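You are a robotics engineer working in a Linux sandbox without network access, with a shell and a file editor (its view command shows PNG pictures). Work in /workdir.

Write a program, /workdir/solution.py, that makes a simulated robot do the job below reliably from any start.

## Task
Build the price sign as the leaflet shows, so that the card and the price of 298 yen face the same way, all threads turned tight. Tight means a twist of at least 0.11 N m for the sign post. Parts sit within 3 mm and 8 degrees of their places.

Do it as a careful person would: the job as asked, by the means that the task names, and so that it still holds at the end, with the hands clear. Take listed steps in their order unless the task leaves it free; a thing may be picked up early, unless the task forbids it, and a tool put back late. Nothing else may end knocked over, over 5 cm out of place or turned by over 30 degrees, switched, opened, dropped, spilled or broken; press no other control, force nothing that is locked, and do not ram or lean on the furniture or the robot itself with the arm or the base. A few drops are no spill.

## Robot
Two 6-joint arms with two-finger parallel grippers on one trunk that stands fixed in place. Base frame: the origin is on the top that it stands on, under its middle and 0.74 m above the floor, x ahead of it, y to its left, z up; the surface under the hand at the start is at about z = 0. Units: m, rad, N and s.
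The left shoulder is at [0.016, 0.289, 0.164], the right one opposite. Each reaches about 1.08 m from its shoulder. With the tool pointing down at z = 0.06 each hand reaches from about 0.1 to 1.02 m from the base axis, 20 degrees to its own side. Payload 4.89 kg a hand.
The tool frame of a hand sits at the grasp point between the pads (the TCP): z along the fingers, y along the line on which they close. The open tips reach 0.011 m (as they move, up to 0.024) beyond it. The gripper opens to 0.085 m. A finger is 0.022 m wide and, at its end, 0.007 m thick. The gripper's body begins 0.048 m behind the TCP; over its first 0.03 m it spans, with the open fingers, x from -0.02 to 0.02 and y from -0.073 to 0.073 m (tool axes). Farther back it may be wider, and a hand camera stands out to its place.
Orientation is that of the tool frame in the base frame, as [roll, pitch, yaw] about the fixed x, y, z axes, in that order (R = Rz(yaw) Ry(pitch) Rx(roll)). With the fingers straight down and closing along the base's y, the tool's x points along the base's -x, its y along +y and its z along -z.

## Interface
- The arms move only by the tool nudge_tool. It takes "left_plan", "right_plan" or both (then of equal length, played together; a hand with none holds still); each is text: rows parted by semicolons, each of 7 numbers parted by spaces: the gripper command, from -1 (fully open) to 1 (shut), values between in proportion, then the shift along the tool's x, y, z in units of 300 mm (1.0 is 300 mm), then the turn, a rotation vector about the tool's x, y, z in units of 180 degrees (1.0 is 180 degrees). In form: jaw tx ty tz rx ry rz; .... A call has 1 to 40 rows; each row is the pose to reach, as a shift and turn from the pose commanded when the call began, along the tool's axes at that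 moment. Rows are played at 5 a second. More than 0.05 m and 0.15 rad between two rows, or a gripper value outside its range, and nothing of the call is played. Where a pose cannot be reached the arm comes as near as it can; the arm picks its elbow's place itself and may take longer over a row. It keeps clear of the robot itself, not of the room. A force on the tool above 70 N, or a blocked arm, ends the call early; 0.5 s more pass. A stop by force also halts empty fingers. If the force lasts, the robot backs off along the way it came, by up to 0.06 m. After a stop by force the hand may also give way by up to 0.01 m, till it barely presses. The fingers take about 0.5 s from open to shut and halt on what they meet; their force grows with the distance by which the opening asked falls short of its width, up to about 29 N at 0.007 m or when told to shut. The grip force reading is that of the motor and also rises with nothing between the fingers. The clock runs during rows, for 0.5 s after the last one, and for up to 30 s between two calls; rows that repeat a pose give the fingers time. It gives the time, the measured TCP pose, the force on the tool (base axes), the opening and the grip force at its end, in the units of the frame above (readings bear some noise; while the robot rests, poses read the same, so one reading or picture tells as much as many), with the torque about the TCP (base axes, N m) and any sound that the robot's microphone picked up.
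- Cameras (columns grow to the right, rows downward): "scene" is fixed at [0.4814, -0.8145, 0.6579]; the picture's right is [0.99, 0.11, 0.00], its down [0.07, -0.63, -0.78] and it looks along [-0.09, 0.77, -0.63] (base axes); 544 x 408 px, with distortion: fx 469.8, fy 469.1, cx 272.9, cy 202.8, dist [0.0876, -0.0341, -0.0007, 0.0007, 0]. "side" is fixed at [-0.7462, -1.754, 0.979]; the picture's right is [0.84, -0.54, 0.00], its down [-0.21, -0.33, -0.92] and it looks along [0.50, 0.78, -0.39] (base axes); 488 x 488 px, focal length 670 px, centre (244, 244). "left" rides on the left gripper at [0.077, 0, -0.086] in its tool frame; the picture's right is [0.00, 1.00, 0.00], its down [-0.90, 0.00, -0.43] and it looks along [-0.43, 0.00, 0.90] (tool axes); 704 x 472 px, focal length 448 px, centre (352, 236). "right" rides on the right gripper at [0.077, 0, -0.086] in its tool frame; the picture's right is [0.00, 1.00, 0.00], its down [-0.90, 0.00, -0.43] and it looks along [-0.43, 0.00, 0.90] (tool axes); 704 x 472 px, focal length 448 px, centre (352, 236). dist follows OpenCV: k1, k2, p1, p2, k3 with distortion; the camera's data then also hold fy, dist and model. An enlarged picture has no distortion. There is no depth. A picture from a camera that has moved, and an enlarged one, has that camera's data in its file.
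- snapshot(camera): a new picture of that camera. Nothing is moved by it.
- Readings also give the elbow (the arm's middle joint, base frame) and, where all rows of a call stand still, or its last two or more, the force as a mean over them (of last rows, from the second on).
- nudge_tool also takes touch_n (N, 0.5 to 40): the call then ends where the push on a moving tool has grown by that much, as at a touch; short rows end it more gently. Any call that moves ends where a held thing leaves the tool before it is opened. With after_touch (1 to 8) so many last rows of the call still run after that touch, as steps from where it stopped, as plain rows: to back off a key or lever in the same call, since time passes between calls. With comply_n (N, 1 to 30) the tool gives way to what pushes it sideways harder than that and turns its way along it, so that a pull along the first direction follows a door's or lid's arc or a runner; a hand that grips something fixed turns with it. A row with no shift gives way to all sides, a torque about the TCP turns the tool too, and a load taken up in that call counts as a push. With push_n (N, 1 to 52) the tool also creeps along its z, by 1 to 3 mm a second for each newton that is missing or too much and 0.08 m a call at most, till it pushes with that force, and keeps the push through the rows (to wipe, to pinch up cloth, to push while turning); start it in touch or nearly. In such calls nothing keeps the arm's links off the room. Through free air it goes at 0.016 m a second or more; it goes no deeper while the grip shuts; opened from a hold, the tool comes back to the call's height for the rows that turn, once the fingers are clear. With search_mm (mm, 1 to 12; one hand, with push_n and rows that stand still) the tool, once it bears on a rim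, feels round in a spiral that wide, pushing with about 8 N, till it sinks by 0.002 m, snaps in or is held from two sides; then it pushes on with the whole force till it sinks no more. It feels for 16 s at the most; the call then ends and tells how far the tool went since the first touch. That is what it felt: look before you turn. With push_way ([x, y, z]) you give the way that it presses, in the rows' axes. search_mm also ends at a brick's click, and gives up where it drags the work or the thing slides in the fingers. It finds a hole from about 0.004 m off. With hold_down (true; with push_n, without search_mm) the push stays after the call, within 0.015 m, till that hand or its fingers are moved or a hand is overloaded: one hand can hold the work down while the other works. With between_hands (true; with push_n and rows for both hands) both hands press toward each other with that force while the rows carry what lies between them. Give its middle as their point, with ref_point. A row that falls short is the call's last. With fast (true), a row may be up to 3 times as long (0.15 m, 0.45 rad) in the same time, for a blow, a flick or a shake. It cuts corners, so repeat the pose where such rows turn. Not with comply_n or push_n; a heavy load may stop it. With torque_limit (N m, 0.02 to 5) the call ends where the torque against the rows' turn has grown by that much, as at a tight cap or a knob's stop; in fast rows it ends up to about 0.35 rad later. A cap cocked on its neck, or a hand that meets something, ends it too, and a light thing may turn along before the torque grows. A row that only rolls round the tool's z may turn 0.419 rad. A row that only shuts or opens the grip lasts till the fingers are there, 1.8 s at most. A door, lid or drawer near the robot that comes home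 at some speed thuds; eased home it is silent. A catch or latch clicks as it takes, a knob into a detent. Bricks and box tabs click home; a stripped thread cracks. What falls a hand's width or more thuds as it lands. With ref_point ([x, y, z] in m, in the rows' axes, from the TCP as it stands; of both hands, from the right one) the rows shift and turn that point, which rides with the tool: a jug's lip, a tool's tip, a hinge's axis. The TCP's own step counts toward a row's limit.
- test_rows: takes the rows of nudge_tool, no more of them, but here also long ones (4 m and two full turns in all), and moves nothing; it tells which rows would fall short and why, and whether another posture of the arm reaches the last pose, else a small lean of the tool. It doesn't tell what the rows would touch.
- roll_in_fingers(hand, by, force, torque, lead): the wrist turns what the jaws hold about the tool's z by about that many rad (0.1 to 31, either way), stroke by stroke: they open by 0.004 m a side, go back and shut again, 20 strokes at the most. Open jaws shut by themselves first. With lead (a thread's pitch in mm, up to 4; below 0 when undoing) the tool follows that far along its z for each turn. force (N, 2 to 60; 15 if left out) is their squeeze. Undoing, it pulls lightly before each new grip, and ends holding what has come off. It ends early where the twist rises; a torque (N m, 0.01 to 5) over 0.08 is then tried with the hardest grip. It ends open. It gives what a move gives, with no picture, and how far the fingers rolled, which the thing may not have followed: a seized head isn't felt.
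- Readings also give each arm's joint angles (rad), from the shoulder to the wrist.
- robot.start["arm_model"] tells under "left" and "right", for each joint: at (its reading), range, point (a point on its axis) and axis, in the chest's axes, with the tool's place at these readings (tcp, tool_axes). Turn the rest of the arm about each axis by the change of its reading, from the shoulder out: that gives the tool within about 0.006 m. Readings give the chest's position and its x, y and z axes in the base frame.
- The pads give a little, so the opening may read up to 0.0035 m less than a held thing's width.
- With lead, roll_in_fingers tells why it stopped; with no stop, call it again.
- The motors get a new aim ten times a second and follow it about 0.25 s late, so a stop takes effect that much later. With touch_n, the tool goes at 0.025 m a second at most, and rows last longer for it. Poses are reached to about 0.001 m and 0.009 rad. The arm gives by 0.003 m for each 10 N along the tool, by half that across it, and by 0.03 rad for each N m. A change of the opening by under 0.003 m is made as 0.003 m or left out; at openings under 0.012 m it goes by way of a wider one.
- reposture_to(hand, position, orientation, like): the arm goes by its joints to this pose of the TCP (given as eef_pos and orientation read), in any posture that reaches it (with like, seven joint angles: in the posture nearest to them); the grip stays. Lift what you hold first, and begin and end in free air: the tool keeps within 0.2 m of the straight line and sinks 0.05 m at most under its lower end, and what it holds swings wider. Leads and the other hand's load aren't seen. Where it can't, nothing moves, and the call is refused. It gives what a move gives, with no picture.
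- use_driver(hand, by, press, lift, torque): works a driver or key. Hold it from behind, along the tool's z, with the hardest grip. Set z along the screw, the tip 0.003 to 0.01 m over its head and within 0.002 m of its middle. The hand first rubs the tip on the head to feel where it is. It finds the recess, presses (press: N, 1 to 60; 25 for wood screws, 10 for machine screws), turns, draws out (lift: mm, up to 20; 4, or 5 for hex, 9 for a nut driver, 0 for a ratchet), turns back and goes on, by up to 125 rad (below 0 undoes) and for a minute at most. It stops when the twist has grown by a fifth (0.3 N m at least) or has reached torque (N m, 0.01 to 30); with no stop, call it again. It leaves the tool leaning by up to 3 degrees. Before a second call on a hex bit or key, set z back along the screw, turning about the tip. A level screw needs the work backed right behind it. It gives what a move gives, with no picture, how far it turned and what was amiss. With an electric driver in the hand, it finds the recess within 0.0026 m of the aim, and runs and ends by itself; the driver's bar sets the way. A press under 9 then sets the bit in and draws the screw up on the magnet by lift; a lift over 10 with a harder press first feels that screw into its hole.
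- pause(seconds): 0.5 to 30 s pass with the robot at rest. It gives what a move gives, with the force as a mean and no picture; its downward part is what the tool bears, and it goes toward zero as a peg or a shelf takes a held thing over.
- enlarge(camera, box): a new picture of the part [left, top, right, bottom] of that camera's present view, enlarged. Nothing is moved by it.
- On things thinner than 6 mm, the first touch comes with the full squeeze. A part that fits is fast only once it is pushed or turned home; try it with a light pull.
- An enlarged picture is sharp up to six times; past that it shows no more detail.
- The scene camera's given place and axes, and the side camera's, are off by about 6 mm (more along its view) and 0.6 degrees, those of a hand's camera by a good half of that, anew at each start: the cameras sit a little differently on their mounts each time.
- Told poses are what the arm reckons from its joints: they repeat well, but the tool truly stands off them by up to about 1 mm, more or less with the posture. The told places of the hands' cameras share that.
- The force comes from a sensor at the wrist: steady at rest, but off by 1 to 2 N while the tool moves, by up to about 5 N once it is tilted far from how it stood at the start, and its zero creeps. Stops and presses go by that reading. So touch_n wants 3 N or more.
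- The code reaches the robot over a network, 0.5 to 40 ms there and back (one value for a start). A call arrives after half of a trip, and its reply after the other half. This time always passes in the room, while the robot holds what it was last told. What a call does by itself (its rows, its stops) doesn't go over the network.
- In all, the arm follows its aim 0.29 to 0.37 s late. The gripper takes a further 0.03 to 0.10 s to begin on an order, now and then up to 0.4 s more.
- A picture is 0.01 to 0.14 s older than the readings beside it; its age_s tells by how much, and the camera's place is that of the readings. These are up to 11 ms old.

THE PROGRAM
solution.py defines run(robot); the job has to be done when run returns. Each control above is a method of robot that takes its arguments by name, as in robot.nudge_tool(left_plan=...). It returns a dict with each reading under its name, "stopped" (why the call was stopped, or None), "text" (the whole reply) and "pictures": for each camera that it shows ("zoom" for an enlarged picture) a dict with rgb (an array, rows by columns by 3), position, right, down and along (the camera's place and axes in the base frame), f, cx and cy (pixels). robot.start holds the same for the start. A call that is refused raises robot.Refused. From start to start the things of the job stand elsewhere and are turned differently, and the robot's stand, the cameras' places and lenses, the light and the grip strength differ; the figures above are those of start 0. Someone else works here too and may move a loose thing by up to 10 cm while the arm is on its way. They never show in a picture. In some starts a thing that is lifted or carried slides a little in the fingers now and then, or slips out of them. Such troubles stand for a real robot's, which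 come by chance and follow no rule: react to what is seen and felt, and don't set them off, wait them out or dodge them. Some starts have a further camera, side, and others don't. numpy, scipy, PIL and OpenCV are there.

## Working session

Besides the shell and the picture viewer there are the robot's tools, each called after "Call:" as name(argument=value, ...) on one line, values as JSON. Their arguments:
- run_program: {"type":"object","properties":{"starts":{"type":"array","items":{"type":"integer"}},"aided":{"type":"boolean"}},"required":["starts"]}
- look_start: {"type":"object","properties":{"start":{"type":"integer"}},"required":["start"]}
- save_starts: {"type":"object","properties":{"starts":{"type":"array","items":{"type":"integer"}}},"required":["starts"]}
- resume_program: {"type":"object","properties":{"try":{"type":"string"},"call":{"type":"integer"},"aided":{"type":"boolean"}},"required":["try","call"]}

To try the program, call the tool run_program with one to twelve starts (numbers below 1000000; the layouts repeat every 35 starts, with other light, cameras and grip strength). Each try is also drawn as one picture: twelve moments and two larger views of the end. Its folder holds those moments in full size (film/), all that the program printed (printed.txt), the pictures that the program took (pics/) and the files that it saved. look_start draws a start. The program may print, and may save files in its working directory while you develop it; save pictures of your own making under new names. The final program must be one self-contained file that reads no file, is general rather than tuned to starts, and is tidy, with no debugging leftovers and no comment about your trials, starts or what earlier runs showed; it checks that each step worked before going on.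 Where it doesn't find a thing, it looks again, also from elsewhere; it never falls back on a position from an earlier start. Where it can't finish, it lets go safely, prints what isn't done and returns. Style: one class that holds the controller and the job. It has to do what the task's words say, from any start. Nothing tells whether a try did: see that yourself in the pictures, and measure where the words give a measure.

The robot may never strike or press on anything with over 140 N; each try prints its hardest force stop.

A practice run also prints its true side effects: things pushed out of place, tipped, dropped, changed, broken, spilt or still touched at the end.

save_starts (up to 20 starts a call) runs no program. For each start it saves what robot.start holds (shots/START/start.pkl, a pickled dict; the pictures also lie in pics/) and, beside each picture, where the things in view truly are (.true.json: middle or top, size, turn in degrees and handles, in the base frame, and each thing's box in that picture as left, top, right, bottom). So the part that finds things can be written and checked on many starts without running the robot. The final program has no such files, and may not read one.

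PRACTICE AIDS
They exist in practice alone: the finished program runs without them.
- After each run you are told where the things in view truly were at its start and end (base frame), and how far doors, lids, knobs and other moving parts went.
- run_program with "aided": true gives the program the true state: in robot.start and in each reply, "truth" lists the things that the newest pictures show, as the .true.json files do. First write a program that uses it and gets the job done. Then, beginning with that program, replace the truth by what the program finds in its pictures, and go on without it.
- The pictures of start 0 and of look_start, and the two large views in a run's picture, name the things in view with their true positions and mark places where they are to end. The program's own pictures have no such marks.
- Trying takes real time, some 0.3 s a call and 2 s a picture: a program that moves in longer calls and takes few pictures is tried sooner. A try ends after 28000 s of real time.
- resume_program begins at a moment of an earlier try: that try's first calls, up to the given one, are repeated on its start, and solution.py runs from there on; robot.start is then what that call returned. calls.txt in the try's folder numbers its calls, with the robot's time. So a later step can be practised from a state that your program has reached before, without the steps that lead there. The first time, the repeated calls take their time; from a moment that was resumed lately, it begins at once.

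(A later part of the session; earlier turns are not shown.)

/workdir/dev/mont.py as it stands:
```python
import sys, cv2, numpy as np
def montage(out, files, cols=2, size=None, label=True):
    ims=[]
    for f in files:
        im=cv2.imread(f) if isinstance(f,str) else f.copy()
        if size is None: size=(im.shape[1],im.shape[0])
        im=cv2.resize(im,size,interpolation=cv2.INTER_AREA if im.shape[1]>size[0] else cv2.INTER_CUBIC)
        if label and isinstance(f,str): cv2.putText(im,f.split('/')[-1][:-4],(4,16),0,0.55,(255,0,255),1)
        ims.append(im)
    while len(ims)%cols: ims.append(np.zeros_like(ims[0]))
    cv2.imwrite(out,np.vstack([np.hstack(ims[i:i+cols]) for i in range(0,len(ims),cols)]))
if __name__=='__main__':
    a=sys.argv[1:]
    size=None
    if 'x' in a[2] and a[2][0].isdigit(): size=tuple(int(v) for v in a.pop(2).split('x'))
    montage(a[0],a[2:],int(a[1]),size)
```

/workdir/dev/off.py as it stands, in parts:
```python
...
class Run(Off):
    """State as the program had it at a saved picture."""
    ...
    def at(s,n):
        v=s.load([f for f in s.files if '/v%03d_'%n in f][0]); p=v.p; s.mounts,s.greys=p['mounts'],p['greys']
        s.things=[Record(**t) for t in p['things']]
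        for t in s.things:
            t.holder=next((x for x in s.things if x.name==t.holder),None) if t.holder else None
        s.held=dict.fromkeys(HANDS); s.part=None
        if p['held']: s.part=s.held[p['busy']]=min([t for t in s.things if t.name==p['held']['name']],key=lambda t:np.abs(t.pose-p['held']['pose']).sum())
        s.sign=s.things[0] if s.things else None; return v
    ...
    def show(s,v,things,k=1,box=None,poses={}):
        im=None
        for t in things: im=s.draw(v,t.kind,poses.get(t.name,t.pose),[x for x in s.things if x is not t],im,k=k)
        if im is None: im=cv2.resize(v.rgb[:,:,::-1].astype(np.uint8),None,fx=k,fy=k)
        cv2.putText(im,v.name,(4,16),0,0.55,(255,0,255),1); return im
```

Call:
run_program(starts=[1,3,4,6,11,16,17,21,24,30,33,34], aided=true)

```text
start 1: the program ran to its end; ended at 1539 s after 284 calls; force stops 0; side effects: none; picture: runs/023_start1/film.png
truly, at the start (base frame, m): spacer tube middle [0.141, -0.2, 0.026], turned -151.0 degrees; red end cap middle [0.122, 0.128, 0.013], turned 9.0 degrees; spacer tube middle [0.187, 0.076, 0.026], turned -74.0 degrees; red end cap middle [0.381, -0.367, 0.013], turned -15.0 degrees; black price rail middle [0.015, 0.214, 0.011], turned 72.0 degrees; red card rail middle [0.207, -0.197, 0.011], turned -89.0 degrees; eight tile middle [0.249, 0.43, 0.034], turned -102.0 degrees; two tile middle [0.238, 0.381, 0.034], turned -102.0 degrees; nine tile middle [0.228, 0.332, 0.034], turned -102.0 degrees; croquette card middle [0.502, 0.392, 0.051], turned -92.0 degrees; orange offer flag middle [0.349, -0.306, 0.033], turned 156.0 degrees; sign post middle [0.34, -0.088, 0.088], turned 83.0 degrees; sign post middle [0.33, -0.167, 0.088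], turned 83.0 degrees; price sign leaflet middle [0.531, -0.1, 0.133], turned -88.0 degrees; card rack middle [0.503, 0.392, 0.01], turned -92.0 degrees; peg block middle [0.335, -0.127, 0.012], turned -97.0 degrees
truly, at the end (base frame, m): spacer tube middle [0.141, -0.2, 0.026], turned -151.0 degrees; red end cap middle [0.122, 0.128, 0.013], turned 9.0 degrees; spacer tube middle [0.187, 0.076, 0.026], turned -74.0 degrees; red end cap middle [0.381, -0.367, 0.013], turned -15.0 degrees; black price rail middle [-0.069, 0.16, 0.011], turned 72.0 degrees; red card rail middle [0.207, -0.197, 0.011], turned -89.0 degrees; yen tile middle [0.27, 0.527, 0.034], turned -102.0 degrees; eight tile middle [0.249, 0.43, 0.034], turned -102.0 degrees; two tile middle [0.238, 0.381, 0.034], turned -102.0 degrees; nine tile middle [0.228, 0.332, 0.034], turned -102.0 degrees; croquette card middle [0.502, 0.392, 0.051], turned -92.0 degrees; orange offer flag middle [0.349, -0.306, 0.033], turned 156.0 degrees; sign post middle [0.31, 0.215, 0.086], turned 143.0 degrees; sign post middle [0.31, 0.005, 0.086], turned 120.0 degrees; card rack middle [0.503, 0.392, 0.01], turned -92.0 degrees; sign foot middle [0.31, 0.11, 0.011], turned -90.0 degrees

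start 3: the program ran to its end; ended at 899 s after 366 calls; force stops 0; side effects: none; picture: runs/023_start3/film.png
truly, at the start (base frame, m): spacer tube middle [0.116, -0.267, 0.026], turned -95.0 degrees; red end cap middle [0.295, -0.352, 0.013], turned -152.0 degrees; spacer tube middle [0.266, -0.267, 0.026], turned -77.0 degrees; red end cap middle [0.318, -0.274, 0.013], turned -94.0 degrees; black price rail middle [0.176, -0.096, 0.011], turned -105.0 degrees; red card rail middle [0.266, -0.118, 0.011], turned -95.0 degrees; yen tile middle [0.236, 0.382, 0.034], turned -95.0 degrees; eight tile middle [0.228, 0.282, 0.034], turned -95.0 degrees; two tile middle [0.224, 0.232, 0.034], turned -95.0 degrees; nine tile middle [0.22, 0.183, 0.034], turned -95.0 degrees; croquette card middle [0.385, 0.273, 0.051], turned -122.0 degrees; orange offer flag middle [0.201, -0.287, 0.033], turned -91.0 degrees; sign post middle [0.383, -0.208, 0.088], turned 90.0 degrees; sign post middle [0.383, -0.288, 0.088], turned 90.0 degrees; price sign leaflet middle [0.614, -0.113, 0.133], turned -92.0 degrees; peg block middle [0.383, -0.248, 0.012], turned -90.0 degrees
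truly, at the end (base frame, m): spacer tube middle [0.36, -0.095, 0.098], turned -65.0 degrees; red end cap middle [0.36, -0.095, 0.159], turned -32.0 degrees; spacer tube middle [0.359, 0.115, 0.098], turned -76.0 degrees; red end cap middle [0.359, 0.115, 0.159], turned -154.0 degrees; black price rail middle [0.359, 0.011, 0.061], turned -90.0 degrees; red card rail middle [0.359, 0.01, 0.135], turned -90.0 degrees; yen tile middle [0.359, -0.054, 0.084], turned -90.0 degrees; eight tile middle [0.359, -0.011, 0.084], turned -90.0 degrees; two tile middle [0.359, 0.075, 0.084], turned -90.0 degrees; nine tile middle [0.359, 0.032, 0.084], turned -90.0 degrees; croquette card middle [0.359, 0.011, 0.175], turned -90.0 degrees; orange offer flag middle [0.359, 0.011, 0.241], turned -90.0 degrees; sign post middle [0.359, 0.115, 0.086], turned -30.0 degrees; sign post middle [0.359, -0.095, 0.086], turned 90.0 degrees; tasting cup middle [0.344, -0.78, 0.025], turned 90.0 degrees; tasting cup middle [0.262, -0.78, 0.025], turned 90.0 degrees

start 4: the program ran to its end; ended at 1406 s after 380 calls; force stops 0; side effects: none; picture: runs/023_start4/film.png
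truly, at the start (base frame, m): spacer tube middle [0.15, -0.054, 0.026], turned -14.0 degrees; red end cap middle [0.304, -0.169, 0.013], turned -166.0 degrees; spacer tube middle [0.355, -0.321, 0.026], turned 109.0 degrees; red end cap middle [0.46, 0.009, 0.013], turned -157.0 degrees; black price rail middle [0.099, 0.203, 0.011], turned 32.0 degrees; red card rail middle [0.249, -0.024, 0.011], turned -92.0 degrees; yen tile middle [0.233, 0.542, 0.034], turned -75.0 degrees; eight tile middle [0.259, 0.445, 0.034], turned -75.0 degrees; two tile middle [0.273, 0.397, 0.034], turned -75.0 degrees; nine tile middle [0.286, 0.349, 0.034], turned -75.0 degrees; croquette card middle [0.431, 0.412, 0.051], turned -123.0 degrees; orange offer flag middle [0.327, -0.112, 0.033], turned -37.0 degrees; sign post middle [0.442, -0.126, 0.088], turned 92.0 degrees; sign post middle [0.444, -0.206, 0.088], turned 92.0 degrees; price sign leaflet middle [0.62, -0.037, 0.133], turned -98.0 degrees; sign foot middle [0.36, 0.11, 0.011], turned -90.0 degrees
truly, at the end (base frame, m): spacer tube middle [0.15, -0.054, 0.026], turned -14.0 degrees; red end cap middle [0.304, -0.169, 0.013], turned -166.0 degrees; spacer tube middle [0.355, -0.321, 0.026], turned 109.0 degrees; red end cap middle [0.46, 0.009, 0.013], turned -157.0 degrees; black price rail middle [0.36, 0.109, 0.061], turned 90.0 degrees; red card rail middle [0.249, -0.024, 0.011], turned -92.0 degrees; yen tile middle [0.234, 0.542, 0.034], turned -74.0 degrees; eight tile middle [0.209, 0.437, 0.003], turned -66.0 degrees; two tile middle [0.359, 0.174, 0.084], turned -90.0 degrees; nine tile middle [0.36, 0.131, 0.084], turned -90.0 degrees; croquette card middle [0.431, 0.412, 0.051], turned -123.0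 degrees; orange offer flag middle [0.327, -0.112, 0.033], turned -37.0 degrees; sign post middle [0.36, 0.215, 0.086], turned 121.0 degrees; sign post middle [0.359, 0.005, 0.086], turned 121.0 degrees; sign foot middle [0.36, 0.11, 0.011], turned -90.0 degrees; peg block middle [0.443, -0.166, 0.012], turned -88.0 degrees

start 6: the program ran to its end; ended at 1855 s after 557 calls; force stops 0; side effects: none; picture: runs/023_start6/film.png
truly, at the start (base frame, m): spacer tube middle [0.306, -0.256, 0.026], turned 98.0 degrees; red end cap middle [0.439, -0.278, 0.013], turned -179.0 degrees; spacer tube middle [0.371, -0.331, 0.026], turned -123.0 degrees; red end cap middle [0.294, -0.094, 0.013], turned -112.0 degrees; black price rail middle [0.241, 0.335, 0.011], turned -87.0 degrees; red card rail middle [0.445, 0.189, 0.011], turned -86.0 degrees; yen tile middle [0.35, 0.526, 0.034], turned -92.0 degrees; eight tile middle [0.346, 0.426, 0.034], turned -92.0 degrees; two tile middle [0.344, 0.376, 0.034], turned -92.0 degrees; nine tile middle [0.342, 0.326, 0.034], turned -92.0 degrees; croquette card middle [0.436, 0.429, 0.051], turned -87.0 degrees; orange offer flag middle [0.294, -0.323, 0.033], turned -50.0 degrees; sign post middle [0.414, -0.134, 0.088], turned 114.0 degrees; sign post middle [0.446, -0.207, 0.088], turned 114.0 degrees; price sign leaflet middle [0.639, -0.103, 0.133], turned -87.0 degrees; peg block middle [0.43, -0.171, 0.012], turned -66.0 degrees
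truly, at the end (base frame, m): spacer tube middle [0.36, 0.215, 0.098], turned 99.0 degrees; red end cap middle [0.359, 0.005, 0.159], turned 147.0 degrees; spacer tube middle [0.36, 0.005, 0.098], turned -154.0 degrees; red end cap middle [0.36, 0.215, 0.159], turned -143.0 degrees; black price rail middle [0.36, 0.11, 0.061], turned 90.0 degrees; red card rail middle [0.359, 0.11, 0.135], turned -90.0 degrees; yen tile middle [0.36, 0.046, 0.084], turned -90.0 degrees; eight tile middle [0.36, 0.089, 0.084], turned -90.0 degrees; two tile middle [0.359, 0.175, 0.084], turned -90.0 degrees; nine tile middle [0.36, 0.132, 0.084], turned -90.0 degrees; croquette card middle [0.362, 0.11, 0.175], turned -90.0 degrees; orange offer flag middle [0.294, -0.323, 0.033], turned -50.0 degrees; sign post middle [0.36, 0.215, 0.086], turned 174.0 degrees; sign post middle [0.359, 0.005, 0.086], turned 144.0 degrees; peg block middle [0.429, -0.171, 0.012], turned -66.0 degrees; sign foot middle [0.36, 0.11, 0.011], turned -90.0 degrees

start 11: the program ran to its end; ended at 1295 s after 438 calls; force stops 0; side effects: sign tile yen on the floor; picture: runs/023_start11/film.png
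truly, at the start (base frame, m): spacer tube middle [0.463, -0.297, 0.026], turned 2.0 degrees; red end cap middle [0.354, -0.223, 0.013], turned -172.0 degrees; spacer tube middle [0.336, -0.296, 0.026], turned 31.0 degrees; red end cap middle [0.253, -0.346, 0.013], turned 51.0 degrees; black price rail middle [0.245, -0.009, 0.011], turned 72.0 degrees; red card rail middle [0.084, -0.2, 0.011], turned 12.0 degrees; yen tile middle [0.235, 0.368, 0.034], turned -93.0 degrees; eight tile middle [0.229, 0.268, 0.034], turned -93.0 degrees; two tile middle [0.226, 0.218, 0.034], turned -93.0 degrees; nine tile middle [0.224, 0.168, 0.034], turned -93.0 degrees; croquette card middle [0.516, 0.294, 0.051], turned -102.0 degrees; orange offer flag middle [0.134, -0.304, 0.033], turned 51.0 degrees; sign post middle [0.481, -0.121, 0.088], turned 87.0 degrees; sign post middle [0.477, -0.2, 0.088], turned 87.0 degrees; card rack middle [0.517, 0.294, 0.01], turned -102.0 degrees; price sign leaflet middle [0.646, -0.112, 0.133], turned -88.0 degrees
truly, at the end (base frame, m): spacer tube middle [0.463, -0.297, 0.026], turned 2.0 degrees; red end cap middle [0.354, -0.223, 0.013], turned -172.0 degrees; spacer tube middle [0.336, -0.296, 0.026], turned 31.0 degrees; red end cap middle [0.253, -0.346, 0.013], turned 51.0 degrees; black price rail middle [0.36, 0.011, 0.061], turned 90.0 degrees; red card rail middle [0.084, -0.2, 0.011], turned 12.0 degrees; yen tile middle [-0.027, 0.533, -0.712], turned -160.0 degrees; eight tile middle [0.36, -0.01, 0.084], turned -90.0 degrees; two tile middle [0.36, 0.075, 0.084], turned -90.0 degrees; nine tile middle [0.359, 0.032, 0.084], turned -90.0 degrees; croquette card middle [0.516, 0.294, 0.051], turned -102.0 degrees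; orange offer flag middle [0.134, -0.304, 0.033], turned 51.0 degrees; sign post middle [0.36, 0.116, 0.086], turned 88.0 degrees; sign post middle [0.36, -0.094, 0.086], turned 87.0 degrees; sign foot middle [0.36, 0.011, 0.011], turned -90.0 degrees; tile rack middle [0.231, 0.268, 0.01], turned -93.0 degrees

start 16: the program ran to its end; ended at 788 s after 191 calls; force stops 0; side effects: none; picture: runs/023_start16/film.png
truly, at the start (base frame, m): spacer tube middle [0.519, -0.328, 0.026], turned -165.0 degrees; red end cap middle [0.224, -0.478, 0.013], turned -58.0 degrees; spacer tube middle [0.286, -0.095, 0.026], turned 107.0 degrees; red end cap middle [0.271, -0.261, 0.013], turned 117.0 degrees; black price rail middle [0.211, 0.025, 0.011], turned -101.0 degrees; red card rail middle [0.198, -0.247, 0.011], turned 102.0 degrees; yen tile middle [0.306, 0.295, 0.034], turned -83.0 degrees; eight tile middle [0.319, 0.195, 0.034], turned -83.0 degrees; two tile middle [0.325, 0.146, 0.034], turned -83.0 degrees; nine tile middle [0.331, 0.096, 0.034], turned -83.0 degrees; croquette card middle [0.468, 0.202, 0.051], turned -95.0 degrees; orange offer flag middle [0.168, -0.515, 0.033], turned -92.0 degrees; sign post middle [0.443, -0.357, 0.088], turned 72.0 degrees; sign post middle [0.418, -0.433, 0.088], turned 72.0 degrees; price sign leaflet middle [0.652, -0.294, 0.133], turned -88.0 degrees; card rack middle [0.469, 0.201, 0.01], turned -95.0 degrees
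truly, at the end (base frame, m): spacer tube middle [0.519, -0.328, 0.026], turned -165.0 degrees; red end cap middle [0.224, -0.478, 0.013], turned -58.0 degrees; spacer tube middle [0.286, -0.095, 0.026], turned 107.0 degrees; red end cap middle [0.271, -0.261, 0.013], turned 117.0 degrees; black price rail middle [0.211, 0.025, 0.011], turned -101.0 degrees; red card rail middle [0.198, -0.247, 0.011], turned 102.0 degrees; yen tile middle [0.306, 0.295, 0.034], turned -83.0 degrees; eight tile middle [0.319, 0.195, 0.034], turned -83.0 degrees; two tile middle [0.325, 0.146, 0.034], turned -83.0 degrees; nine tile middle [0.331, 0.096, 0.034], turned -83.0 degrees; croquette card middle [0.468, 0.202, 0.051], turned -95.0 degrees; orange offer flag middle [0.168, -0.515, 0.033], turned -92.0 degrees; sign post middle [0.443, -0.357, 0.088], turned 72.0 degrees; sign post middle [0.418, -0.433, 0.088], turned 72.0 degrees; peg block middle [0.43, -0.395, 0.012], turned -108.0 degrees; tasting cup middle [0.262, -0.88, 0.025], turned 90.0 degrees

start 17: the program ran to its end; ended at 979 s after 405 calls; force stops 0; side effects: none; picture: runs/023_start17/film.png
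truly, at the start (base frame, m): spacer tube middle [0.046, -0.086, 0.026], turned 167.0 degrees; red end cap middle [0.177, -0.182, 0.013], turned 68.0 degrees; spacer tube middle [0.293, -0.286, 0.026], turned 174.0 degrees; red end cap middle [0.288, -0.065, 0.013], turned -127.0 degrees; black price rail middle [0.054, 0.213, 0.011], turned -39.0 degrees; red card rail middle [0.215, -0.003, 0.011], turned 100.0 degrees; yen tile middle [0.291, 0.49, 0.034], turned -96.0 degrees; eight tile middle [0.281, 0.391, 0.034], turned -96.0 degrees; two tile middle [0.276, 0.341, 0.034], turned -96.0 degrees; nine tile middle [0.271, 0.291, 0.034], turned -96.0 degrees; croquette card middle [0.492, 0.357, 0.051], turned -89.0 degrees; orange offer flag middle [0.095, -0.276, 0.033], turned -87.0 degrees; sign post middle [0.405, -0.084, 0.088], turned 74.0 degrees; sign post middle [0.383, -0.16, 0.088], turned 74.0 degrees; price sign leaflet middle [0.586, -0.061, 0.133], turned -98.0 degrees; card rack middle [0.493, 0.357, 0.01], turned -89.0 degrees
truly, at the end (base frame, m): spacer tube middle [0.31, 0.216, 0.098], turned 166.0 degrees; red end cap middle [0.31, 0.006, 0.159], turned 128.0 degrees; spacer tube middle [0.31, 0.005, 0.098], turned -126.0 degrees; red end cap middle [0.31, 0.215, 0.159], turned -67.0 degrees; black price rail middle [0.311, 0.111, 0.061], turned -90.0 degrees; red card rail middle [0.31, 0.11, 0.135], turned 90.0 degrees; yen tile middle [0.311, 0.046, 0.084], turned -90.0 degrees; eight tile middle [0.311, 0.089, 0.084], turned -90.0 degrees; two tile middle [0.31, 0.175, 0.084], turned -90.0 degrees; nine tile middle [0.31, 0.132, 0.084], turned -90.0 degrees; croquette card middle [0.312, 0.11, 0.175], turned -90.0 degrees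; orange offer flag middle [0.315, 0.111, 0.241], turned -90.0 degrees; sign post middle [0.31, 0.215, 0.086], turned 103.0 degrees; sign post middle [0.31, 0.005, 0.086], turned 104.0 degrees; tasting cup middle [0.294, -0.68, 0.025], turned 90.0 degrees; tasting cup middle [0.376, -0.68, 0.025], turned 90.0 degrees

start 21: the program ran to its end; ended at 1321 s after 387 calls; force stops 0; side effects: sign tile yen on the floor; picture: runs/023_start21/film.png
truly, at the start (base frame, m): spacer tube middle [0.387, -0.502, 0.026], turned 98.0 degrees; red end cap middle [0.317, -0.153, 0.013], turned -6.0 degrees; spacer tube middle [0.254, -0.151, 0.026], turned 158.0 degrees; red end cap middle [0.283, -0.314, 0.013], turned -80.0 degrees; black price rail middle [0.244, 0.077, 0.011], turned -91.0 degrees; red card rail middle [0.178, 0.084, 0.011], turned -82.0 degrees; yen tile middle [0.346, 0.404, 0.034], turned -96.0 degrees; eight tile middle [0.336, 0.304, 0.034], turned -96.0 degrees; two tile middle [0.331, 0.254, 0.034], turned -96.0 degrees; nine tile middle [0.326, 0.205, 0.034], turned -96.0 degrees; croquette card middle [0.489, 0.328, 0.051], turned -93.0 degrees; orange offer flag middle [0.179, -0.411, 0.033], turned -119.0 degrees; sign post middle [0.423, -0.266, 0.088], turned 104.0 degrees; sign post middle [0.442, -0.344, 0.088], turned 104.0 degrees; price sign leaflet middle [0.627, -0.167, 0.133], turned -99.0 degrees; peg block middle [0.432, -0.305, 0.012], turned -76.0 degrees
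truly, at the end (base frame, m): spacer tube middle [0.387, -0.502, 0.026], turned 98.0 degrees; red end cap middle [0.317, -0.153, 0.013], turned -6.0 degrees; spacer tube middle [0.254, -0.151, 0.026], turned 158.0 degrees; red end cap middle [0.283, -0.314, 0.013], turned -80.0 degrees; black price rail middle [0.359, 0.009, 0.061], turned -90.0 degrees; red card rail middle [0.178, 0.084, 0.011], turned -82.0 degrees; yen tile middle [0.558, 0.654, -0.712], turned 160.0 degrees; eight tile middle [0.359, -0.012, 0.084], turned -90.0 degrees; two tile middle [0.359, 0.073, 0.084], turned -90.0 degrees; nine tile middle [0.359, 0.031, 0.084], turned -90.0 degrees; croquette card middle [0.489, 0.328, 0.051], turned -93.0 degrees; orange offer flag middle [0.179, -0.411, 0.033], turned -119.0 degrees; sign post middle [0.359, 0.114, 0.086], turned 135.0 degrees; sign post middle [0.36, -0.096, 0.086], turned 137.0 degrees; tasting cup middle [0.344, -0.78, 0.025], turned 90.0 degrees; tasting cup middle [0.262, -0.78, 0.025], turned 90.0 degrees

start 24: the program ran to its end; ended at 949 s after 375 calls; force stops 0; side effects: none; picture: runs/023_start24/film.png
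truly, at the start (base frame, m): spacer tube middle [0.474, -0.125, 0.026], turned -158.0 degrees; red end cap middle [0.112, -0.09, 0.013], turned 104.0 degrees; spacer tube middle [0.396, -0.447, 0.026], turned 172.0 degrees; red end cap middle [0.347, -0.432, 0.013], turned 53.0 degrees; black price rail middle [0.22, 0.1, 0.011], turned -110.0 degrees; red card rail middle [0.116, -0.288, 0.011], turned -11.0 degrees; yen tile middle [0.325, 0.408, 0.034], turned -87.0 degrees; eight tile middle [0.329, 0.308, 0.034], turned -87.0 degrees; two tile middle [0.332, 0.258, 0.034], turned -87.0 degrees; nine tile middle [0.334, 0.208, 0.034], turned -87.0 degrees; croquette card middle [0.54, 0.176, 0.051], turned -99.0 degrees; orange offer flag middle [0.457, -0.076, 0.033], turned -169.0 degrees; sign post middle [0.431, -0.254, 0.088], turned 108.0 degrees; sign post middle [0.456, -0.33, 0.088], turned 108.0 degrees; card rack middle [0.541, 0.175, 0.01], turned -99.0 degrees; price sign leaflet middle [0.622, -0.225, 0.133], turned -88.0 degrees
truly, at the end (base frame, m): spacer tube middle [0.349, 0.114, 0.098], turned 175.0 degrees; red end cap middle [0.349, 0.114, 0.159], turned 137.0 degrees; spacer tube middle [0.358, -0.095, 0.098], turned -157.0 degrees; red end cap middle [0.357, -0.095, 0.159], turned 175.0 degrees; black price rail middle [0.353, 0.009, 0.061], turned -87.0 degrees; red card rail middle [0.353, 0.01, 0.135], turned 93.0 degrees; yen tile middle [0.356, -0.055, 0.084], turned -87.0 degrees; eight tile middle [0.354, -0.012, 0.084], turned -88.0 degrees; two tile middle [0.35, 0.073, 0.084], turned -87.0 degrees; nine tile middle [0.352, 0.03, 0.084], turned -88.0 degrees; croquette card middle [0.355, 0.01, 0.175], turned -87.0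 degrees; orange offer flag middle [0.36, 0.009, 0.241], turned 93.0 degrees; sign post middle [0.349, 0.114, 0.086], turned 141.0 degrees; sign post middle [0.358, -0.095, 0.086], turned 111.0 degrees; tasting cup middle [0.344, -0.78, 0.025], turned 90.0 degrees; tasting cup middle [0.262, -0.78, 0.025], turned 90.0 degrees

start 30: the program ran to its end; ended at 1449 s after 475 calls; force stops 0; side effects: none; picture: runs/023_start30/film.png
truly, at the start (base frame, m): spacer tube middle [0.428, -0.112, 0.026], turned 144.0 degrees; red end cap middle [0.142, -0.061, 0.013], turned -153.0 degrees; spacer tube middle [0.357, -0.431, 0.026], turned -126.0 degrees; red end cap middle [0.238, -0.238, 0.013], turned 175.0 degrees; black price rail middle [0.204, 0.306, 0.011], turned 110.0 degrees; red card rail middle [0.233, -0.003, 0.011], turned -99.0 degrees; yen tile middle [0.314, 0.462, 0.034], turned -87.0 degrees; eight tile middle [0.32, 0.362, 0.034], turned -87.0 degrees; two tile middle [0.322, 0.312, 0.034], turned -87.0 degrees; nine tile middle [0.325, 0.262, 0.034], turned -87.0 degrees; croquette card middle [0.431, 0.357, 0.051], turned -100.0 degrees; orange offer flag middle [0.196, -0.371, 0.033], turned -90.0 degrees; sign post middle [0.367, -0.217, 0.088], turned 104.0 degrees; sign post middle [0.387, -0.294, 0.088], turned 104.0 degrees; price sign leaflet middle [0.591, -0.093, 0.133], turned -90.0 degrees; card rack middle [0.432, 0.357, 0.01], turned -100.0 degrees
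truly, at the end (base frame, m): spacer tube middle [0.428, -0.112, 0.026], turned 144.0 degrees; red end cap middle [0.142, -0.061, 0.013], turned -153.0 degrees; spacer tube middle [0.357, -0.431, 0.026], turned -126.0 degrees; red end cap middle [0.238, -0.238, 0.013], turned 175.0 degrees; black price rail middle [0.36, 0.06, 0.061], turned 90.0 degrees; red card rail middle [0.233, -0.003, 0.011], turned -99.0 degrees; yen tile middle [0.308, 0.45, 0.023], turned -44.0 degrees; eight tile middle [0.36, 0.038, 0.084], turned -90.0 degrees; two tile middle [0.36, 0.124, 0.084], turned -90.0 degrees; nine tile middle [0.36, 0.081, 0.084], turned -90.0 degrees; croquette card middle [0.431, 0.357, 0.051], turned -100.0 degrees; orange offer flag middle [0.196, -0.371, 0.033], turned -90.0 degrees; sign post middle [0.359, 0.165, 0.086], turned 134.0 degrees; sign post middle [0.36, -0.045, 0.086], turned 134.0 degrees; card rack middle [0.432, 0.357, 0.01], turned -100.0 degrees; five tile middle [0.318, 0.409, 0.037], turned -87.0 degrees

start 33: the program ran to its end; ended at 1861 s after 536 calls; force stops 0; side effects: none; picture: runs/023_start33/film.png
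truly, at the start (base frame, m): spacer tube middle [0.253, 0.051, 0.026], turned -77.0 degrees; red end cap middle [0.397, -0.105, 0.013], turned -92.0 degrees; spacer tube middle [0.397, -0.373, 0.026], turned 122.0 degrees; red end cap middle [0.193, -0.378, 0.013], turned -149.0 degrees; black price rail middle [0.136, 0.037, 0.011], turned 73.0 degrees; red card rail middle [0.245, -0.152, 0.011], turned -105.0 degrees; yen tile middle [0.246, 0.422, 0.034], turned -97.0 degrees; eight tile middle [0.234, 0.323, 0.034], turned -97.0 degrees; two tile middle [0.228, 0.273, 0.034], turned -97.0 degrees; nine tile middle [0.222, 0.224, 0.034], turned -97.0 degrees; croquette card middle [0.494, 0.236, 0.051], turned -62.0 degrees; orange offer flag middle [0.226, -0.317, 0.033], turned -113.0 degrees; sign post middle [0.346, -0.19, 0.088], turned 94.0 degrees; sign post middle [0.352, -0.269, 0.088], turned 94.0 degrees; card rack middle [0.495, 0.236, 0.01], turned -62.0 degrees; price sign leaflet middle [0.597, -0.14, 0.133], turned -92.0 degrees
truly, at the end (base frame, m): spacer tube middle [0.361, 0.165, 0.098], turned -105.0 degrees; red end cap middle [0.36, 0.165, 0.159], turned -97.0 degrees; spacer tube middle [0.361, -0.045, 0.098], turned 120.0 degrees; red end cap middle [0.361, -0.045, 0.159], turned 60.0 degrees; black price rail middle [0.36, 0.06, 0.061], turned 90.0 degrees; red card rail middle [0.361, 0.06, 0.135], turned -90.0 degrees; yen tile middle [0.36, -0.004, 0.084], turned -90.0 degrees; eight tile middle [0.36, 0.039, 0.084], turned -90.0 degrees; two tile middle [0.36, 0.125, 0.084], turned -90.0 degrees; nine tile middle [0.36, 0.081, 0.084], turned -90.0 degrees; croquette card middle [0.36, 0.061, 0.175], turned -90.0 degrees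; orange offer flag middle [0.226, -0.317, 0.033], turned -113.0 degrees; sign post middle [0.36, 0.165, 0.086], turned -17.0 degrees; sign post middle [0.361, -0.045, 0.086], turned 124.0 degrees; peg block middle [0.35, -0.23, 0.012], turned -86.0 degrees; price sign leaflet middle [0.597, -0.14, 0.133], turned -92.0 degrees

start 34: the program ran to its end; ended at 1714 s after 552 calls; force stops 0; side effects: none; picture: runs/023_start34/film.png
truly, at the start (base frame, m): spacer tube middle [0.114, -0.01, 0.026], turned -172.0 degrees; red end cap middle [0.298, -0.056, 0.013], turned 83.0 degrees; spacer tube middle [0.416, -0.315, 0.026], turned -115.0 degrees; red end cap middle [0.23, -0.235, 0.013], turned -45.0 degrees; black price rail middle [0.053, 0.191, 0.011], turned 9.0 degrees; red card rail middle [0.217, 0.106, 0.011], turned -97.0 degrees; yen tile middle [0.265, 0.497, 0.034], turned -85.0 degrees; eight tile middle [0.273, 0.398, 0.034], turned -85.0 degrees; two tile middle [0.277, 0.348, 0.034], turned -85.0 degrees; nine tile middle [0.281, 0.298, 0.034], turned -85.0 degrees; croquette card middle [0.4, 0.406, 0.051], turned -67.0 degrees; orange offer flag middle [0.368, -0.327, 0.033], turned -74.0 degrees; sign post middle [0.318, -0.124, 0.088], turned 89.0 degrees; sign post middle [0.317, -0.204, 0.088], turned 89.0 degrees; price sign leaflet middle [0.589, -0.09, 0.133], turned -90.0 degrees; card rack middle [0.401, 0.406, 0.01], turned -67.0 degrees
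truly, at the end (base frame, m): spacer tube middle [0.311, 0.215, 0.098], turned 159.0 degrees; red end cap middle [0.31, 0.215, 0.159], turned 52.0 degrees; spacer tube middle [0.31, 0.005, 0.098], turned -144.0 degrees; red end cap middle [0.31, 0.005, 0.159], turned -74.0 degrees; black price rail middle [0.31, 0.111, 0.061], turned 90.0 degrees; red card rail middle [0.31, 0.11, 0.135], turned -90.0 degrees; yen tile middle [0.31, 0.047, 0.084], turned -90.0 degrees; eight tile middle [0.31, 0.09, 0.084], turned -90.0 degrees; two tile middle [0.31, 0.175, 0.084], turned -90.0 degrees; nine tile middle [0.31, 0.133, 0.084], turned -90.0 degrees; croquette card middle [0.311, 0.11, 0.175], turned -90.0 degrees; orange offer flag middle [0.313, 0.111, 0.241], turned -90.0 degrees; sign post middle [0.31, 0.215, 0.086], turned 149.0 degrees; sign post middle [0.31, 0.005, 0.086], turned 121.0 degrees; five tile middle [0.269, 0.447, 0.034], turned -85.0 degrees; tile rack middle [0.273, 0.398, 0.01], turned -85.0 degrees
```

```bash
cd /workdir/dev; for s in 1 4 6 11 16; do echo "== $s"; grep -E "TROUBLE|FAIL|DONE|SOUGHT|NOTSEEN| NO |STOP" ../runs/023_start$s/log.txt | cut -d' ' -f2- | cut -c1-150 | uniq | head -8; done
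```

```text
== 1
c123 v27   look NOTSEEN 0.00/196 [0.0 0.0] true-est [75.4 -64.6 0.0] tilt 0
c150 v37 TROUBLE the black rail is nowhere to be seen; looking again
c172 v47 TROUBLE the black rail is nowhere to be seen; looking again
c194 v57 TROUBLE the black rail is nowhere to be seen; looking again
c216 v67 TROUBLE the black rail is nowhere to be seen; looking again
c238 v77 TROUBLE the black rail is nowhere to be seen; looking again
c260 v87 TROUBLE the black rail is nowhere to be seen; looking again
c282 v97 TROUBLE the black rail is nowhere to be seen; looking again
== 4
c202 v42   confirm tile rack NO 0.78/46 w0.57 doubt [2.0 0.1] [-0.0 -0.1] true-est [-0.1 -0.2 0.0] tilt 0
c209 v44   confirm tile rack NO 0.78/47 w0.57 doubt [2.0 0.1] [-0.0 0.5] true-est [-0.8 -0.1 0.0] tilt 0
c215 v46   confirm tile rack NO 0.83/48 w0.67 doubt [2.0 0.1] [-0.0 0.5] true-est [-0.2 -0.1 0.0] tilt 0
c222 v48   confirm tile rack NO 0.74/47 w0.48 doubt [2.0 0.1] [-0.0 1.5] true-est [-1.1 -0.2 0.0] tilt 0
c230 v50   confirm tile rack NO 0.83/48 w0.67 doubt [2.0 0.1] [0.0 -0.7] true-est [-0.3 1.0 0.0] tilt 0
c234 v51 TROUBLE the tile 8 does not get over its place; looking again
c237 v52   confirm tile rack NO 0.79/48 w0.58 doubt [2.0 0.1] [0.0 -0.3] true-est [-1.0 0.9 0.0] tilt 0
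c243 v54   confirm tile rack NO 0.76/47 w0.52 doubt [2.0 0.1] [-0.0 1.1] true-est [-1.0 -0.0 0.0] tilt 0
== 6
c271 v61   confirm foot NO 0.62/200 w0.20 doubt [0.1 0.1] [0.2 0.5] true-est [0.3 -0.2 0.5] tilt 0
c345 v78 TROUBLE the card did not stay in its place; looking again
c347 v79   confirm foot NO 0.49/233 w1.00 doubt [0.1 0.1] [-0.7 -0.1] true-est [-0.2 0.4 0.5] tilt 0
c357 v84 SOUGHT card [0.36  0.109 0.13 ] -> [ 0.507 -0.214  0.   ] up 1.00 on None true-est [-329.6 -130.5 130.0] tilt 3
c359 v85   look NOTSEEN 0.00/84 0.00/84 0.00/84 [0.0 0.0] true-est [-329.6 -130.5 130.0] tilt 3
c367 v89 SOUGHT card [ 0.507 -0.214  0.   ] -> [ 0.163 -0.671  0.   ] up 1.00 on None true-est [-681.0 -429.3 130.0] tilt 3
c370 v90   look NOTSEEN 0.08/84 0.07/84 0.06/84 [-0.0 0.0] true-est [-681.0 -429.3 130.0] tilt 3
c374 v92 SOUGHT card [ 0.163 -0.671  0.   ] -> [ 0.531 -0.666  0.   ] up 1.00 on None true-est [-293.4 737.5 130.0] tilt 3
== 11
c41 v19   STOP stopped in row 12 (left hand): the held thing left the tool; the commanded pose is now the measured one
c41 v19 TROUBLE the left arm did not get there (stopped in row 12 (left hand): the held thing left the tool; the commanded pose is now the measured on
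c45 v20   confirm peg block NO 0.00/0 w0.00 doubt [2.0 2.0] [0.0 0.0] true-est [0.7 -0.9 6.0] tilt 0
c47 v21 SOUGHT post [0.403 0.032 0.   ] -> [ 0.437 -0.034  0.   ] up 1.00 on None true-est [0.1 -0.2 0.5] tilt 0
c272 v45   confirm foot NO 0.47/97 w1.00 doubt [0.1 0.1] [-1.3 0.2] true-est [2.8 -1.0 0.5] tilt 0
c299 v52   confirm tile rack NO 0.62/50 w0.24 doubt [2.0 0.1] [0.0 0.1] true-est [0.6 -0.0 0.0] tilt 0
c307 v54   confirm tile rack NO 0.69/51 w0.38 doubt [2.0 0.1] [-0.0 -0.3] true-est [-1.0 0.9 0.0] tilt 0
c316 v56   confirm tile rack NO 0.62/50 w0.24 doubt [2.0 0.1] [-0.0 -0.3] true-est [-1.4 0.7 0.0] tilt 0
== 16
c45 v22   look NOTSEEN 0.94/72 0.47/51 [0.5 -0.7] true-est [-158.0 262.8 0.5] tilt 0
c67 v32 TROUBLE the post is nowhere to be seen; looking again
c90 v43 TROUBLE the post is nowhere to be seen; looking again
c114 v54 TROUBLE the post is nowhere to be seen; looking again
c117 v54 TROUBLE the right arm did not get there (out of reach); looking again
c142 v65 TROUBLE the post is nowhere to be seen; looking again
c166 v76 TROUBLE the post is nowhere to be seen; looking again
c189 v87 TROUBLE the post is nowhere to be seen; looking again
```

```bash
cd /workdir/dev; for s in 3 17 21 24 30 33 34; do echo "== $s"; grep -E "TROUBLE|FAIL|DONE|SOUGHT|NOTSEEN| NO |STOP" ../runs/023_start$s/log.txt | cut -d' ' -f2- | cut -c1-130 | uniq | head -7; done; grep -h " tight" ../runs/023*/log.txt | cut -d' ' -f7- | head -24
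```

```text
== 3
c366 v80 DONE cpu 105
== 17
c180 v27   look NOTSEEN 0.00/196 [-0.0 0.0] true-est [56.2 -50.8 0.0] tilt 0
c184 v28 SOUGHT black rail [0.054 0.213 0.   ] -> [0.065 0.138 0.   ] up 1.00 on None true-est [-0.1 0.2 0.0] tilt 0
c405 v79 DONE cpu 102
== 21
c215 v45   confirm foot NO 0.38/143 w1.00 doubt [0.1 0.1] [-1.1 -0.4] true-est [0.4 -0.3 0.5] tilt 0
c223 v47   confirm foot NO 0.43/137 w1.00 doubt [0.1 0.1] [-0.1 -0.5] true-est [0.3 -0.4 0.5] tilt 0
c231 v49   confirm foot NO 0.42/139 w1.00 doubt [0.1 0.1] [-0.1 -0.6] true-est [0.1 -0.0 0.5] tilt 0
c239 v51   confirm foot NO 0.43/139 w0.89 doubt [0.1 0.1] [-0.1 -0.8] true-est [0.3 0.1 0.5] tilt 0
c246 v53   confirm foot NO 0.45/144 w0.97 doubt [0.1 0.1] [-0.1 -0.6] true-est [0.4 -0.1 0.5] tilt 0
c250 v54 TROUBLE the tile yen does not get over its place; looking again
c253 v55   confirm tile rack NO 0.71/43 w0.12 doubt [0.1 0.3] [-0.1 0.2] true-est [-0.6 0.1 0.0] tilt 0
== 24
c293 v63 TROUBLE the red rail did not stay in its place; looking again
c296 v64   confirm foot NO 0.38/357 w1.00 doubt [0.1 0.1] [0.3 0.7] true-est [0.9 -8.2 0.5] tilt 0
c296 v64 SOUGHT red rail [0.36  0.01  0.124] -> [0.354 0.01  0.123] up 1.00 on foot true-est [-0.3 0.1 0.6] tilt 0
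c316 v70   look NOTSEEN 0.00/48 [0.0 0.0] true-est [-78.8 15.3 0.0] tilt 0
c319 v71 SOUGHT cap [ 0.347 -0.432  0.   ] -> [ 0.426 -0.446  0.   ] up 1.00 on None true-est [-0.5 0.8 0.0] tilt 0
c375 v84 DONE cpu 109
== 30
c318 v48   STOP stopped in row 5 (left hand): the held thing left the tool; the commanded pose is now the measured one
c318 v48 TROUBLE the left arm did not get there (stopped in row 5 (left hand): the held thing left the tool; the commanded pose is
c347 v59 TROUBLE the tile yen is nowhere to be seen; looking again
c371 v70 TROUBLE the tile yen is nowhere to be seen; looking again
c394 v81 TROUBLE the tile yen is nowhere to be seen; looking again
c397 v82   confirm tile rack NO 0.67/62 w0.00 doubt [0.2 0.1] [-0.7 -0.3] true-est [0.9 0.2 0.0] tilt 0
c397 v82   confirm tile rack NO 0.67/62 w0.00 doubt [0.2 0.1] [-0.0 0.0] true-est [0.9 0.2 0.0] tilt 0
== 33
c214 v47   INSERT FAILED
c354 v79 TROUBLE the card did not stay in its place; looking again
c356 v80   confirm card rack NO 0.00/0 w0.00 doubt [2.0 2.0] [0.0 0.0] 
c389 v91 TROUBLE the card is nowhere to be seen; looking again
c392 v92   confirm card rack NO 0.00/0 w0.00 doubt [2.0 2.0] [-0.0 -0.0] 
c394 v93   confirm card rack NO 0.81/132 w0.30 doubt [0.1 0.1] [-0.1 0.0] true-est [-0.7 0.6 0.0] tilt 0
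c394 v93   confirm card rack NO 0.81/132 w0.30 doubt [0.1 0.1] [0.0 0.0] true-est [-0.7 0.6 0.0] tilt 0
== 34
c295 v57   confirm foot NO 0.59/206 w0.25 doubt [0.1 0.1] [0.3 0.2] true-est [-0.4 -0.7 0.5] tilt 0
c390 v79 TROUBLE the flag did not stay in its place; looking again
c415 v90 TROUBLE the flag is nowhere to be seen; looking again
c419 v91   confirm foot NO 0.47/309 w0.97 doubt [0.0 0.1] [-0.6 0.5] true-est [0.3 -0.6 0.5] tilt 0
c419 v91   confirm foot NO 0.46/309 w0.94 doubt [0.0 0.1] [0.1 -0.1] true-est [0.3 -0.6 0.5] tilt 0
c419 v91   confirm foot NO 0.14/322 w0.00 doubt [0.1 0.1] [-0.7 -0.2] true-est [-21.9 -0.6 0.5] tilt 0
c443 v102 TROUBLE the flag is nowhere to be seen; looking again
left 0.11 0.10 0.16 0.18 0.18 0.15 0.47 0.51
right 0.17 0.25 0.25
left 0.14 0.06 0.11 0.11 0.18 0.13 0.12 0.13 0.14 0.26 0.19 0.07 0.15 0.05 0.07 0.13 0.16 0.19 -0.04 0.20 0.18 0.17 0.06 0.10 0.06 0.13 0.15 0.18 0.23 0.17 0.14 0.16 0.22 0.15 0.07 0.04 -0.00
left 0.06 0.11 0.17 0.14 0.17 0.28 0.11 0.22 0.28 0.25
left 0.11 0.09 0.10 0.12 0.16 0.14 0.15 0.15 0.21 0.23 0.19 0.19 0.19 0.08 0.02 0.02 0.12 0.17 -0.02 0.11 0.21 0.28 0.27
left 0.12 0.11 0.13 0.10 0.12 0.16 0.10 0.12 0.05 0.21 0.21 0.31 0.32
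left 0.10 0.12 0.10 0.13 0.19 0.19 0.19 0.14 0.23 0.25 0.40
right 0.13 0.14 0.13 0.22 0.26 0.26
left 0.15 0.16 0.20 0.19 0.18 0.20 0.22 0.26 0.25
left 0.08 0.07 0.09 0.14 0.19 0.19 0.22 0.16 0.33 0.27
left 0.18 0.15 0.14 0.12 0.16 0.13 0.20 0.24 0.23 0.30 0.46
left 0.20 0.22 0.15 0.20 0.14 0.24 0.37
left 0.01 0.05 0.08 0.12 0.05 0.10 0.13 0.14 0.07 0.09 0.27 0.19 0.22 0.18 0.23 0.02 0.13 0.13 -0.08 0.14 0.17 0.16 0.22 0.04 -0.03 0.16 0.21
left 0.05 0.02 0.04 0.05 0.05 0.07 0.06 0.13 0.12 0.10 0.10 0.16 0.17 0.16 0.20 0.07 0.07 0.11 -0.07 0.24 0.12 0.17 0.16 0.13 0.08 0.12 0.19 0.22
right 0.15 0.14 0.10 0.12 0.14 0.17 0.39 0.47
right 0.18 0.21 0.20 0.21 0.24 0.28
left 0.10 0.13 0.14 0.10 0.12 0.16 0.19 0.20 0.22 0.17 0.25 0.23 0.26 0.13 0.28 0.27
left -0.00 0.05 0.08 0.09 0.10 0.09 0.08 0.07 0.09 0.03 0.08 0.12 0.11 0.11 0.12 0.11 0.32 0.28
left 0.12 0.26 0.20 0.21 0.14 0.18 0.18 0.19 0.42 0.45
left 0.07 0.07 0.06 0.18 0.17 0.17 0.18 0.39 0.15 0.31 0.39
left 0.10 0.13 0.12 0.21 0.14 0.17 0.15 0.17 0.35 0.25
left 0.18 0.20 0.21 0.21 0.26 0.25
```

```bash
cd /workdir/dev; for s in 4 11 21; do echo "== $s"; grep -n -E "left the tool|not between|grasp tile (8|yen)" ../runs/023_start$s/log.txt | cut -c1-130 | head -6; done; grep -B7 -m1 -E "left the tool|not between" ../runs/023_start21/log.txt | cut -c1-150; grep -B4 -m1 -E "left the tool|not between" ../runs/023_start4/log.txt | cut -c1-150; grep -B6 -m1 -E "left the tool|not between" ../runs/023_start30/log.txt | cut -c1-150; head -8 ../runs/023_start16/log.txt | cut -c1-170; grep -h -B3 -m1 "left the tool" ../runs/023_start11/log.txt | cut -c1-120
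```

```text
== 4
45:527 c192 v38 grasp tile 8 left tilt 36 gap 0.006 ASIDE
81:777 c252 v56   STOP stopped in row 10 (left hand): the held thing left the tool; the commanded pose is now the measured one
83:777 c252 v56 TROUBLE the left arm did not get there (stopped in row 10 (left hand): the held thing left the tool; the commanded
== 11
6:97 c41 v19   STOP stopped in row 12 (left hand): the held thing left the tool; the commanded pose is now the measured one
8:97 c41 v19 TROUBLE the left arm did not get there (stopped in row 12 (left hand): the held thing left the tool; the commanded po
61:635 c263 v42 grasp tile 8 left tilt 0 gap 0.002 direct
73:699 c289 v48 grasp tile yen left tilt 36 gap 0.006 ASIDE
101:903 c341 v62   STOP stopped in row 26 (left hand): the held thing left the tool; the commanded pose is now the measured one
103:903 c341 v62 TROUBLE the left arm did not get there (stopped in row 26 (left hand): the held thing left the tool; the commande
== 21
47:544 c187 v38 grasp tile 8 right tilt 0 gap 0.008 direct
55:583 c204 v42 grasp tile yen left tilt 0 gap 0.008 direct
94:828 c272 v61   STOP stopped in row 19 (left hand): the held thing left the tool; the commanded pose is now the measured one
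96:828 c272 v61 TROUBLE the left arm did not get there (stopped in row 19 (left hand): the held thing left the tool; the commanded
800 c265 v59   load 0.95/48 [-0.1 -0.1] 0.0deg true-est [-2.0 0.1 -0.8] tilt 0
800 c265 v59   confirm tile rack NO 0.63/44 w0.06 doubt [0.1 0.3] [0.4 -0.4] true-est [-0.6 0.3 0.0] tilt 0
800 c265 v59 SEEKHOLDER tile rack
812 c268 v60   confirm tile rack ok 0.98/91 w0.93 doubt [0.2 0.1] [0.1 -0.5] true-est [-0.2 0.4 0.0] tilt 0
822 c271 v61   load 0.93/48 [-0.1 -4.6] 0.0deg true-est [-1.9 0.8 -1.6] tilt 1
822 c271 v61   confirm tile rack NO 0.69/43 w0.06 doubt [0.2 0.3] [0.3 0.2] true-est [-0.5 0.2 0.0] tilt 0
822 c271 v61 SEEKHOLDER tile rack
828 c272 v61   STOP stopped in row 19 (left hand): the held thing left the tool; the commanded pose is now the measured one
758 c247 v55   confirm tile rack ok 0.96/86 w0.88 doubt [0.4 0.1] [0.1 0.1] true-est [-1.1 1.0 0.0] tilt 0
774 c251 v56   load 0.78/18 [-0.0 -0.0] -0.0deg true-est [-4.8 -0.3 -6.8] tilt 7
774 c251 v56   confirm tile rack NO 0.73/48 w0.46 doubt [2.0 0.1] [-0.0 0.1] true-est [-1.1 0.9 0.0] tilt 0
774 c251 v56 SEEKHOLDER tile rack
777 c252 v56   STOP stopped in row 10 (left hand): the held thing left the tool; the commanded pose is now the measured one
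689 c306 v45   lowered 5 left 14.0 
693 c307 v45   FELT [0.6 0.5 -14.1]  it sank and bears again, or is held from two sides; the comm
696 c310 v46   SEAT tile 8 0.94/48 [0.3 -0.3 0.3] true-est [0.0 0.6 -0.0] tilt 0
696 c310 v46 grasp tile yen left tilt 0 gap 0.008 direct
702 c312 v47   look ok 0.82/54 1.00/43 1.00/43 [-0.8 0.2] true-est [-0.1 0.2 -0.0] tilt 0
704 c314 v48   look ok 0.95/53 0.98/53 0.95/53 [0.1 0.7] true-est [-0.2 -0.4 -0.0] tilt 0
712 c318 v48   STOP stopped in row 5 (left hand): the held thing left the tool; the commanded pose is now the measured one
42 c29 v15   search post 8 [('0.61/0.56', [0.285, -0.095]), ('0.57/0.51', [0.518, -0.328])]
42 c29 v15   search tube 8 [('0.52/0.41', [0.098, 0.318]), ('0.41/0.39', [0.538, -0.334])]
77 c31 v16   search tube 9 [('0.52/0.41', [0.098, 0.318]), ('0.41/0.39', [0.538, -0.334])]
88 c33 v17   search tube 10 [('0.52/0.41', [0.098, 0.318]), ('0.41/0.39', [0.538, -0.334])]
105 c36 v18   search tube 11 [('0.52/0.41', [0.098, 0.318]), ('0.45/0.29', [0.139, 0.38])]
120 c38 v19   search tube 12 [('0.40/0.61', [0.553, -0.236]), ('0.52/0.41', [0.098, 0.318])]
132 c40 v20 read 1.00/43 1.00/43 1.00/47 [0.29, 0.43, 0.46, 0.39, 0.44]
136 c42 v21 read 1.00/88 [0.29]
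82 c33 v17 grasp post left tilt 0 gap 0.030 direct
86 c35 v18   look ok 0.93/120 0.98/52 [-1.1 0.1] true-est [0.6 0.9 0.5] tilt 0
88 c37 v19   look ok 0.93/120 1.00/52 [0.4 -0.2] true-est [0.2 1.1 0.5] tilt 0
97 c41 v19   STOP stopped in row 12 (left hand): the held thing left the tool; the commanded pose is now the measured on
```

```bash
cd /workdir/dev; rm -f m1.png; cat > t20.py <<'E'
from off import *
ims=[]
for d,n,names in [('023_start21',45,['foot','black rail','post']),('023_start4',42,['tile rack']),('023_start6',78,['card']),('023_start34',79,['flag']),('023_start30',50,['tile rack']),('023_start6',61,['foot','black rail','post','tube'])]:
    r=Run(d); v=r.at(n); ims.append(r.show(v,[t for t in r.things if t.name in names]))
cv2.imwrite('m1.png',np.vstack([np.hstack(ims[i:i+2]) for i in (0,2,4)]))
E
python3 t20.py
```

```text
(no output)
```

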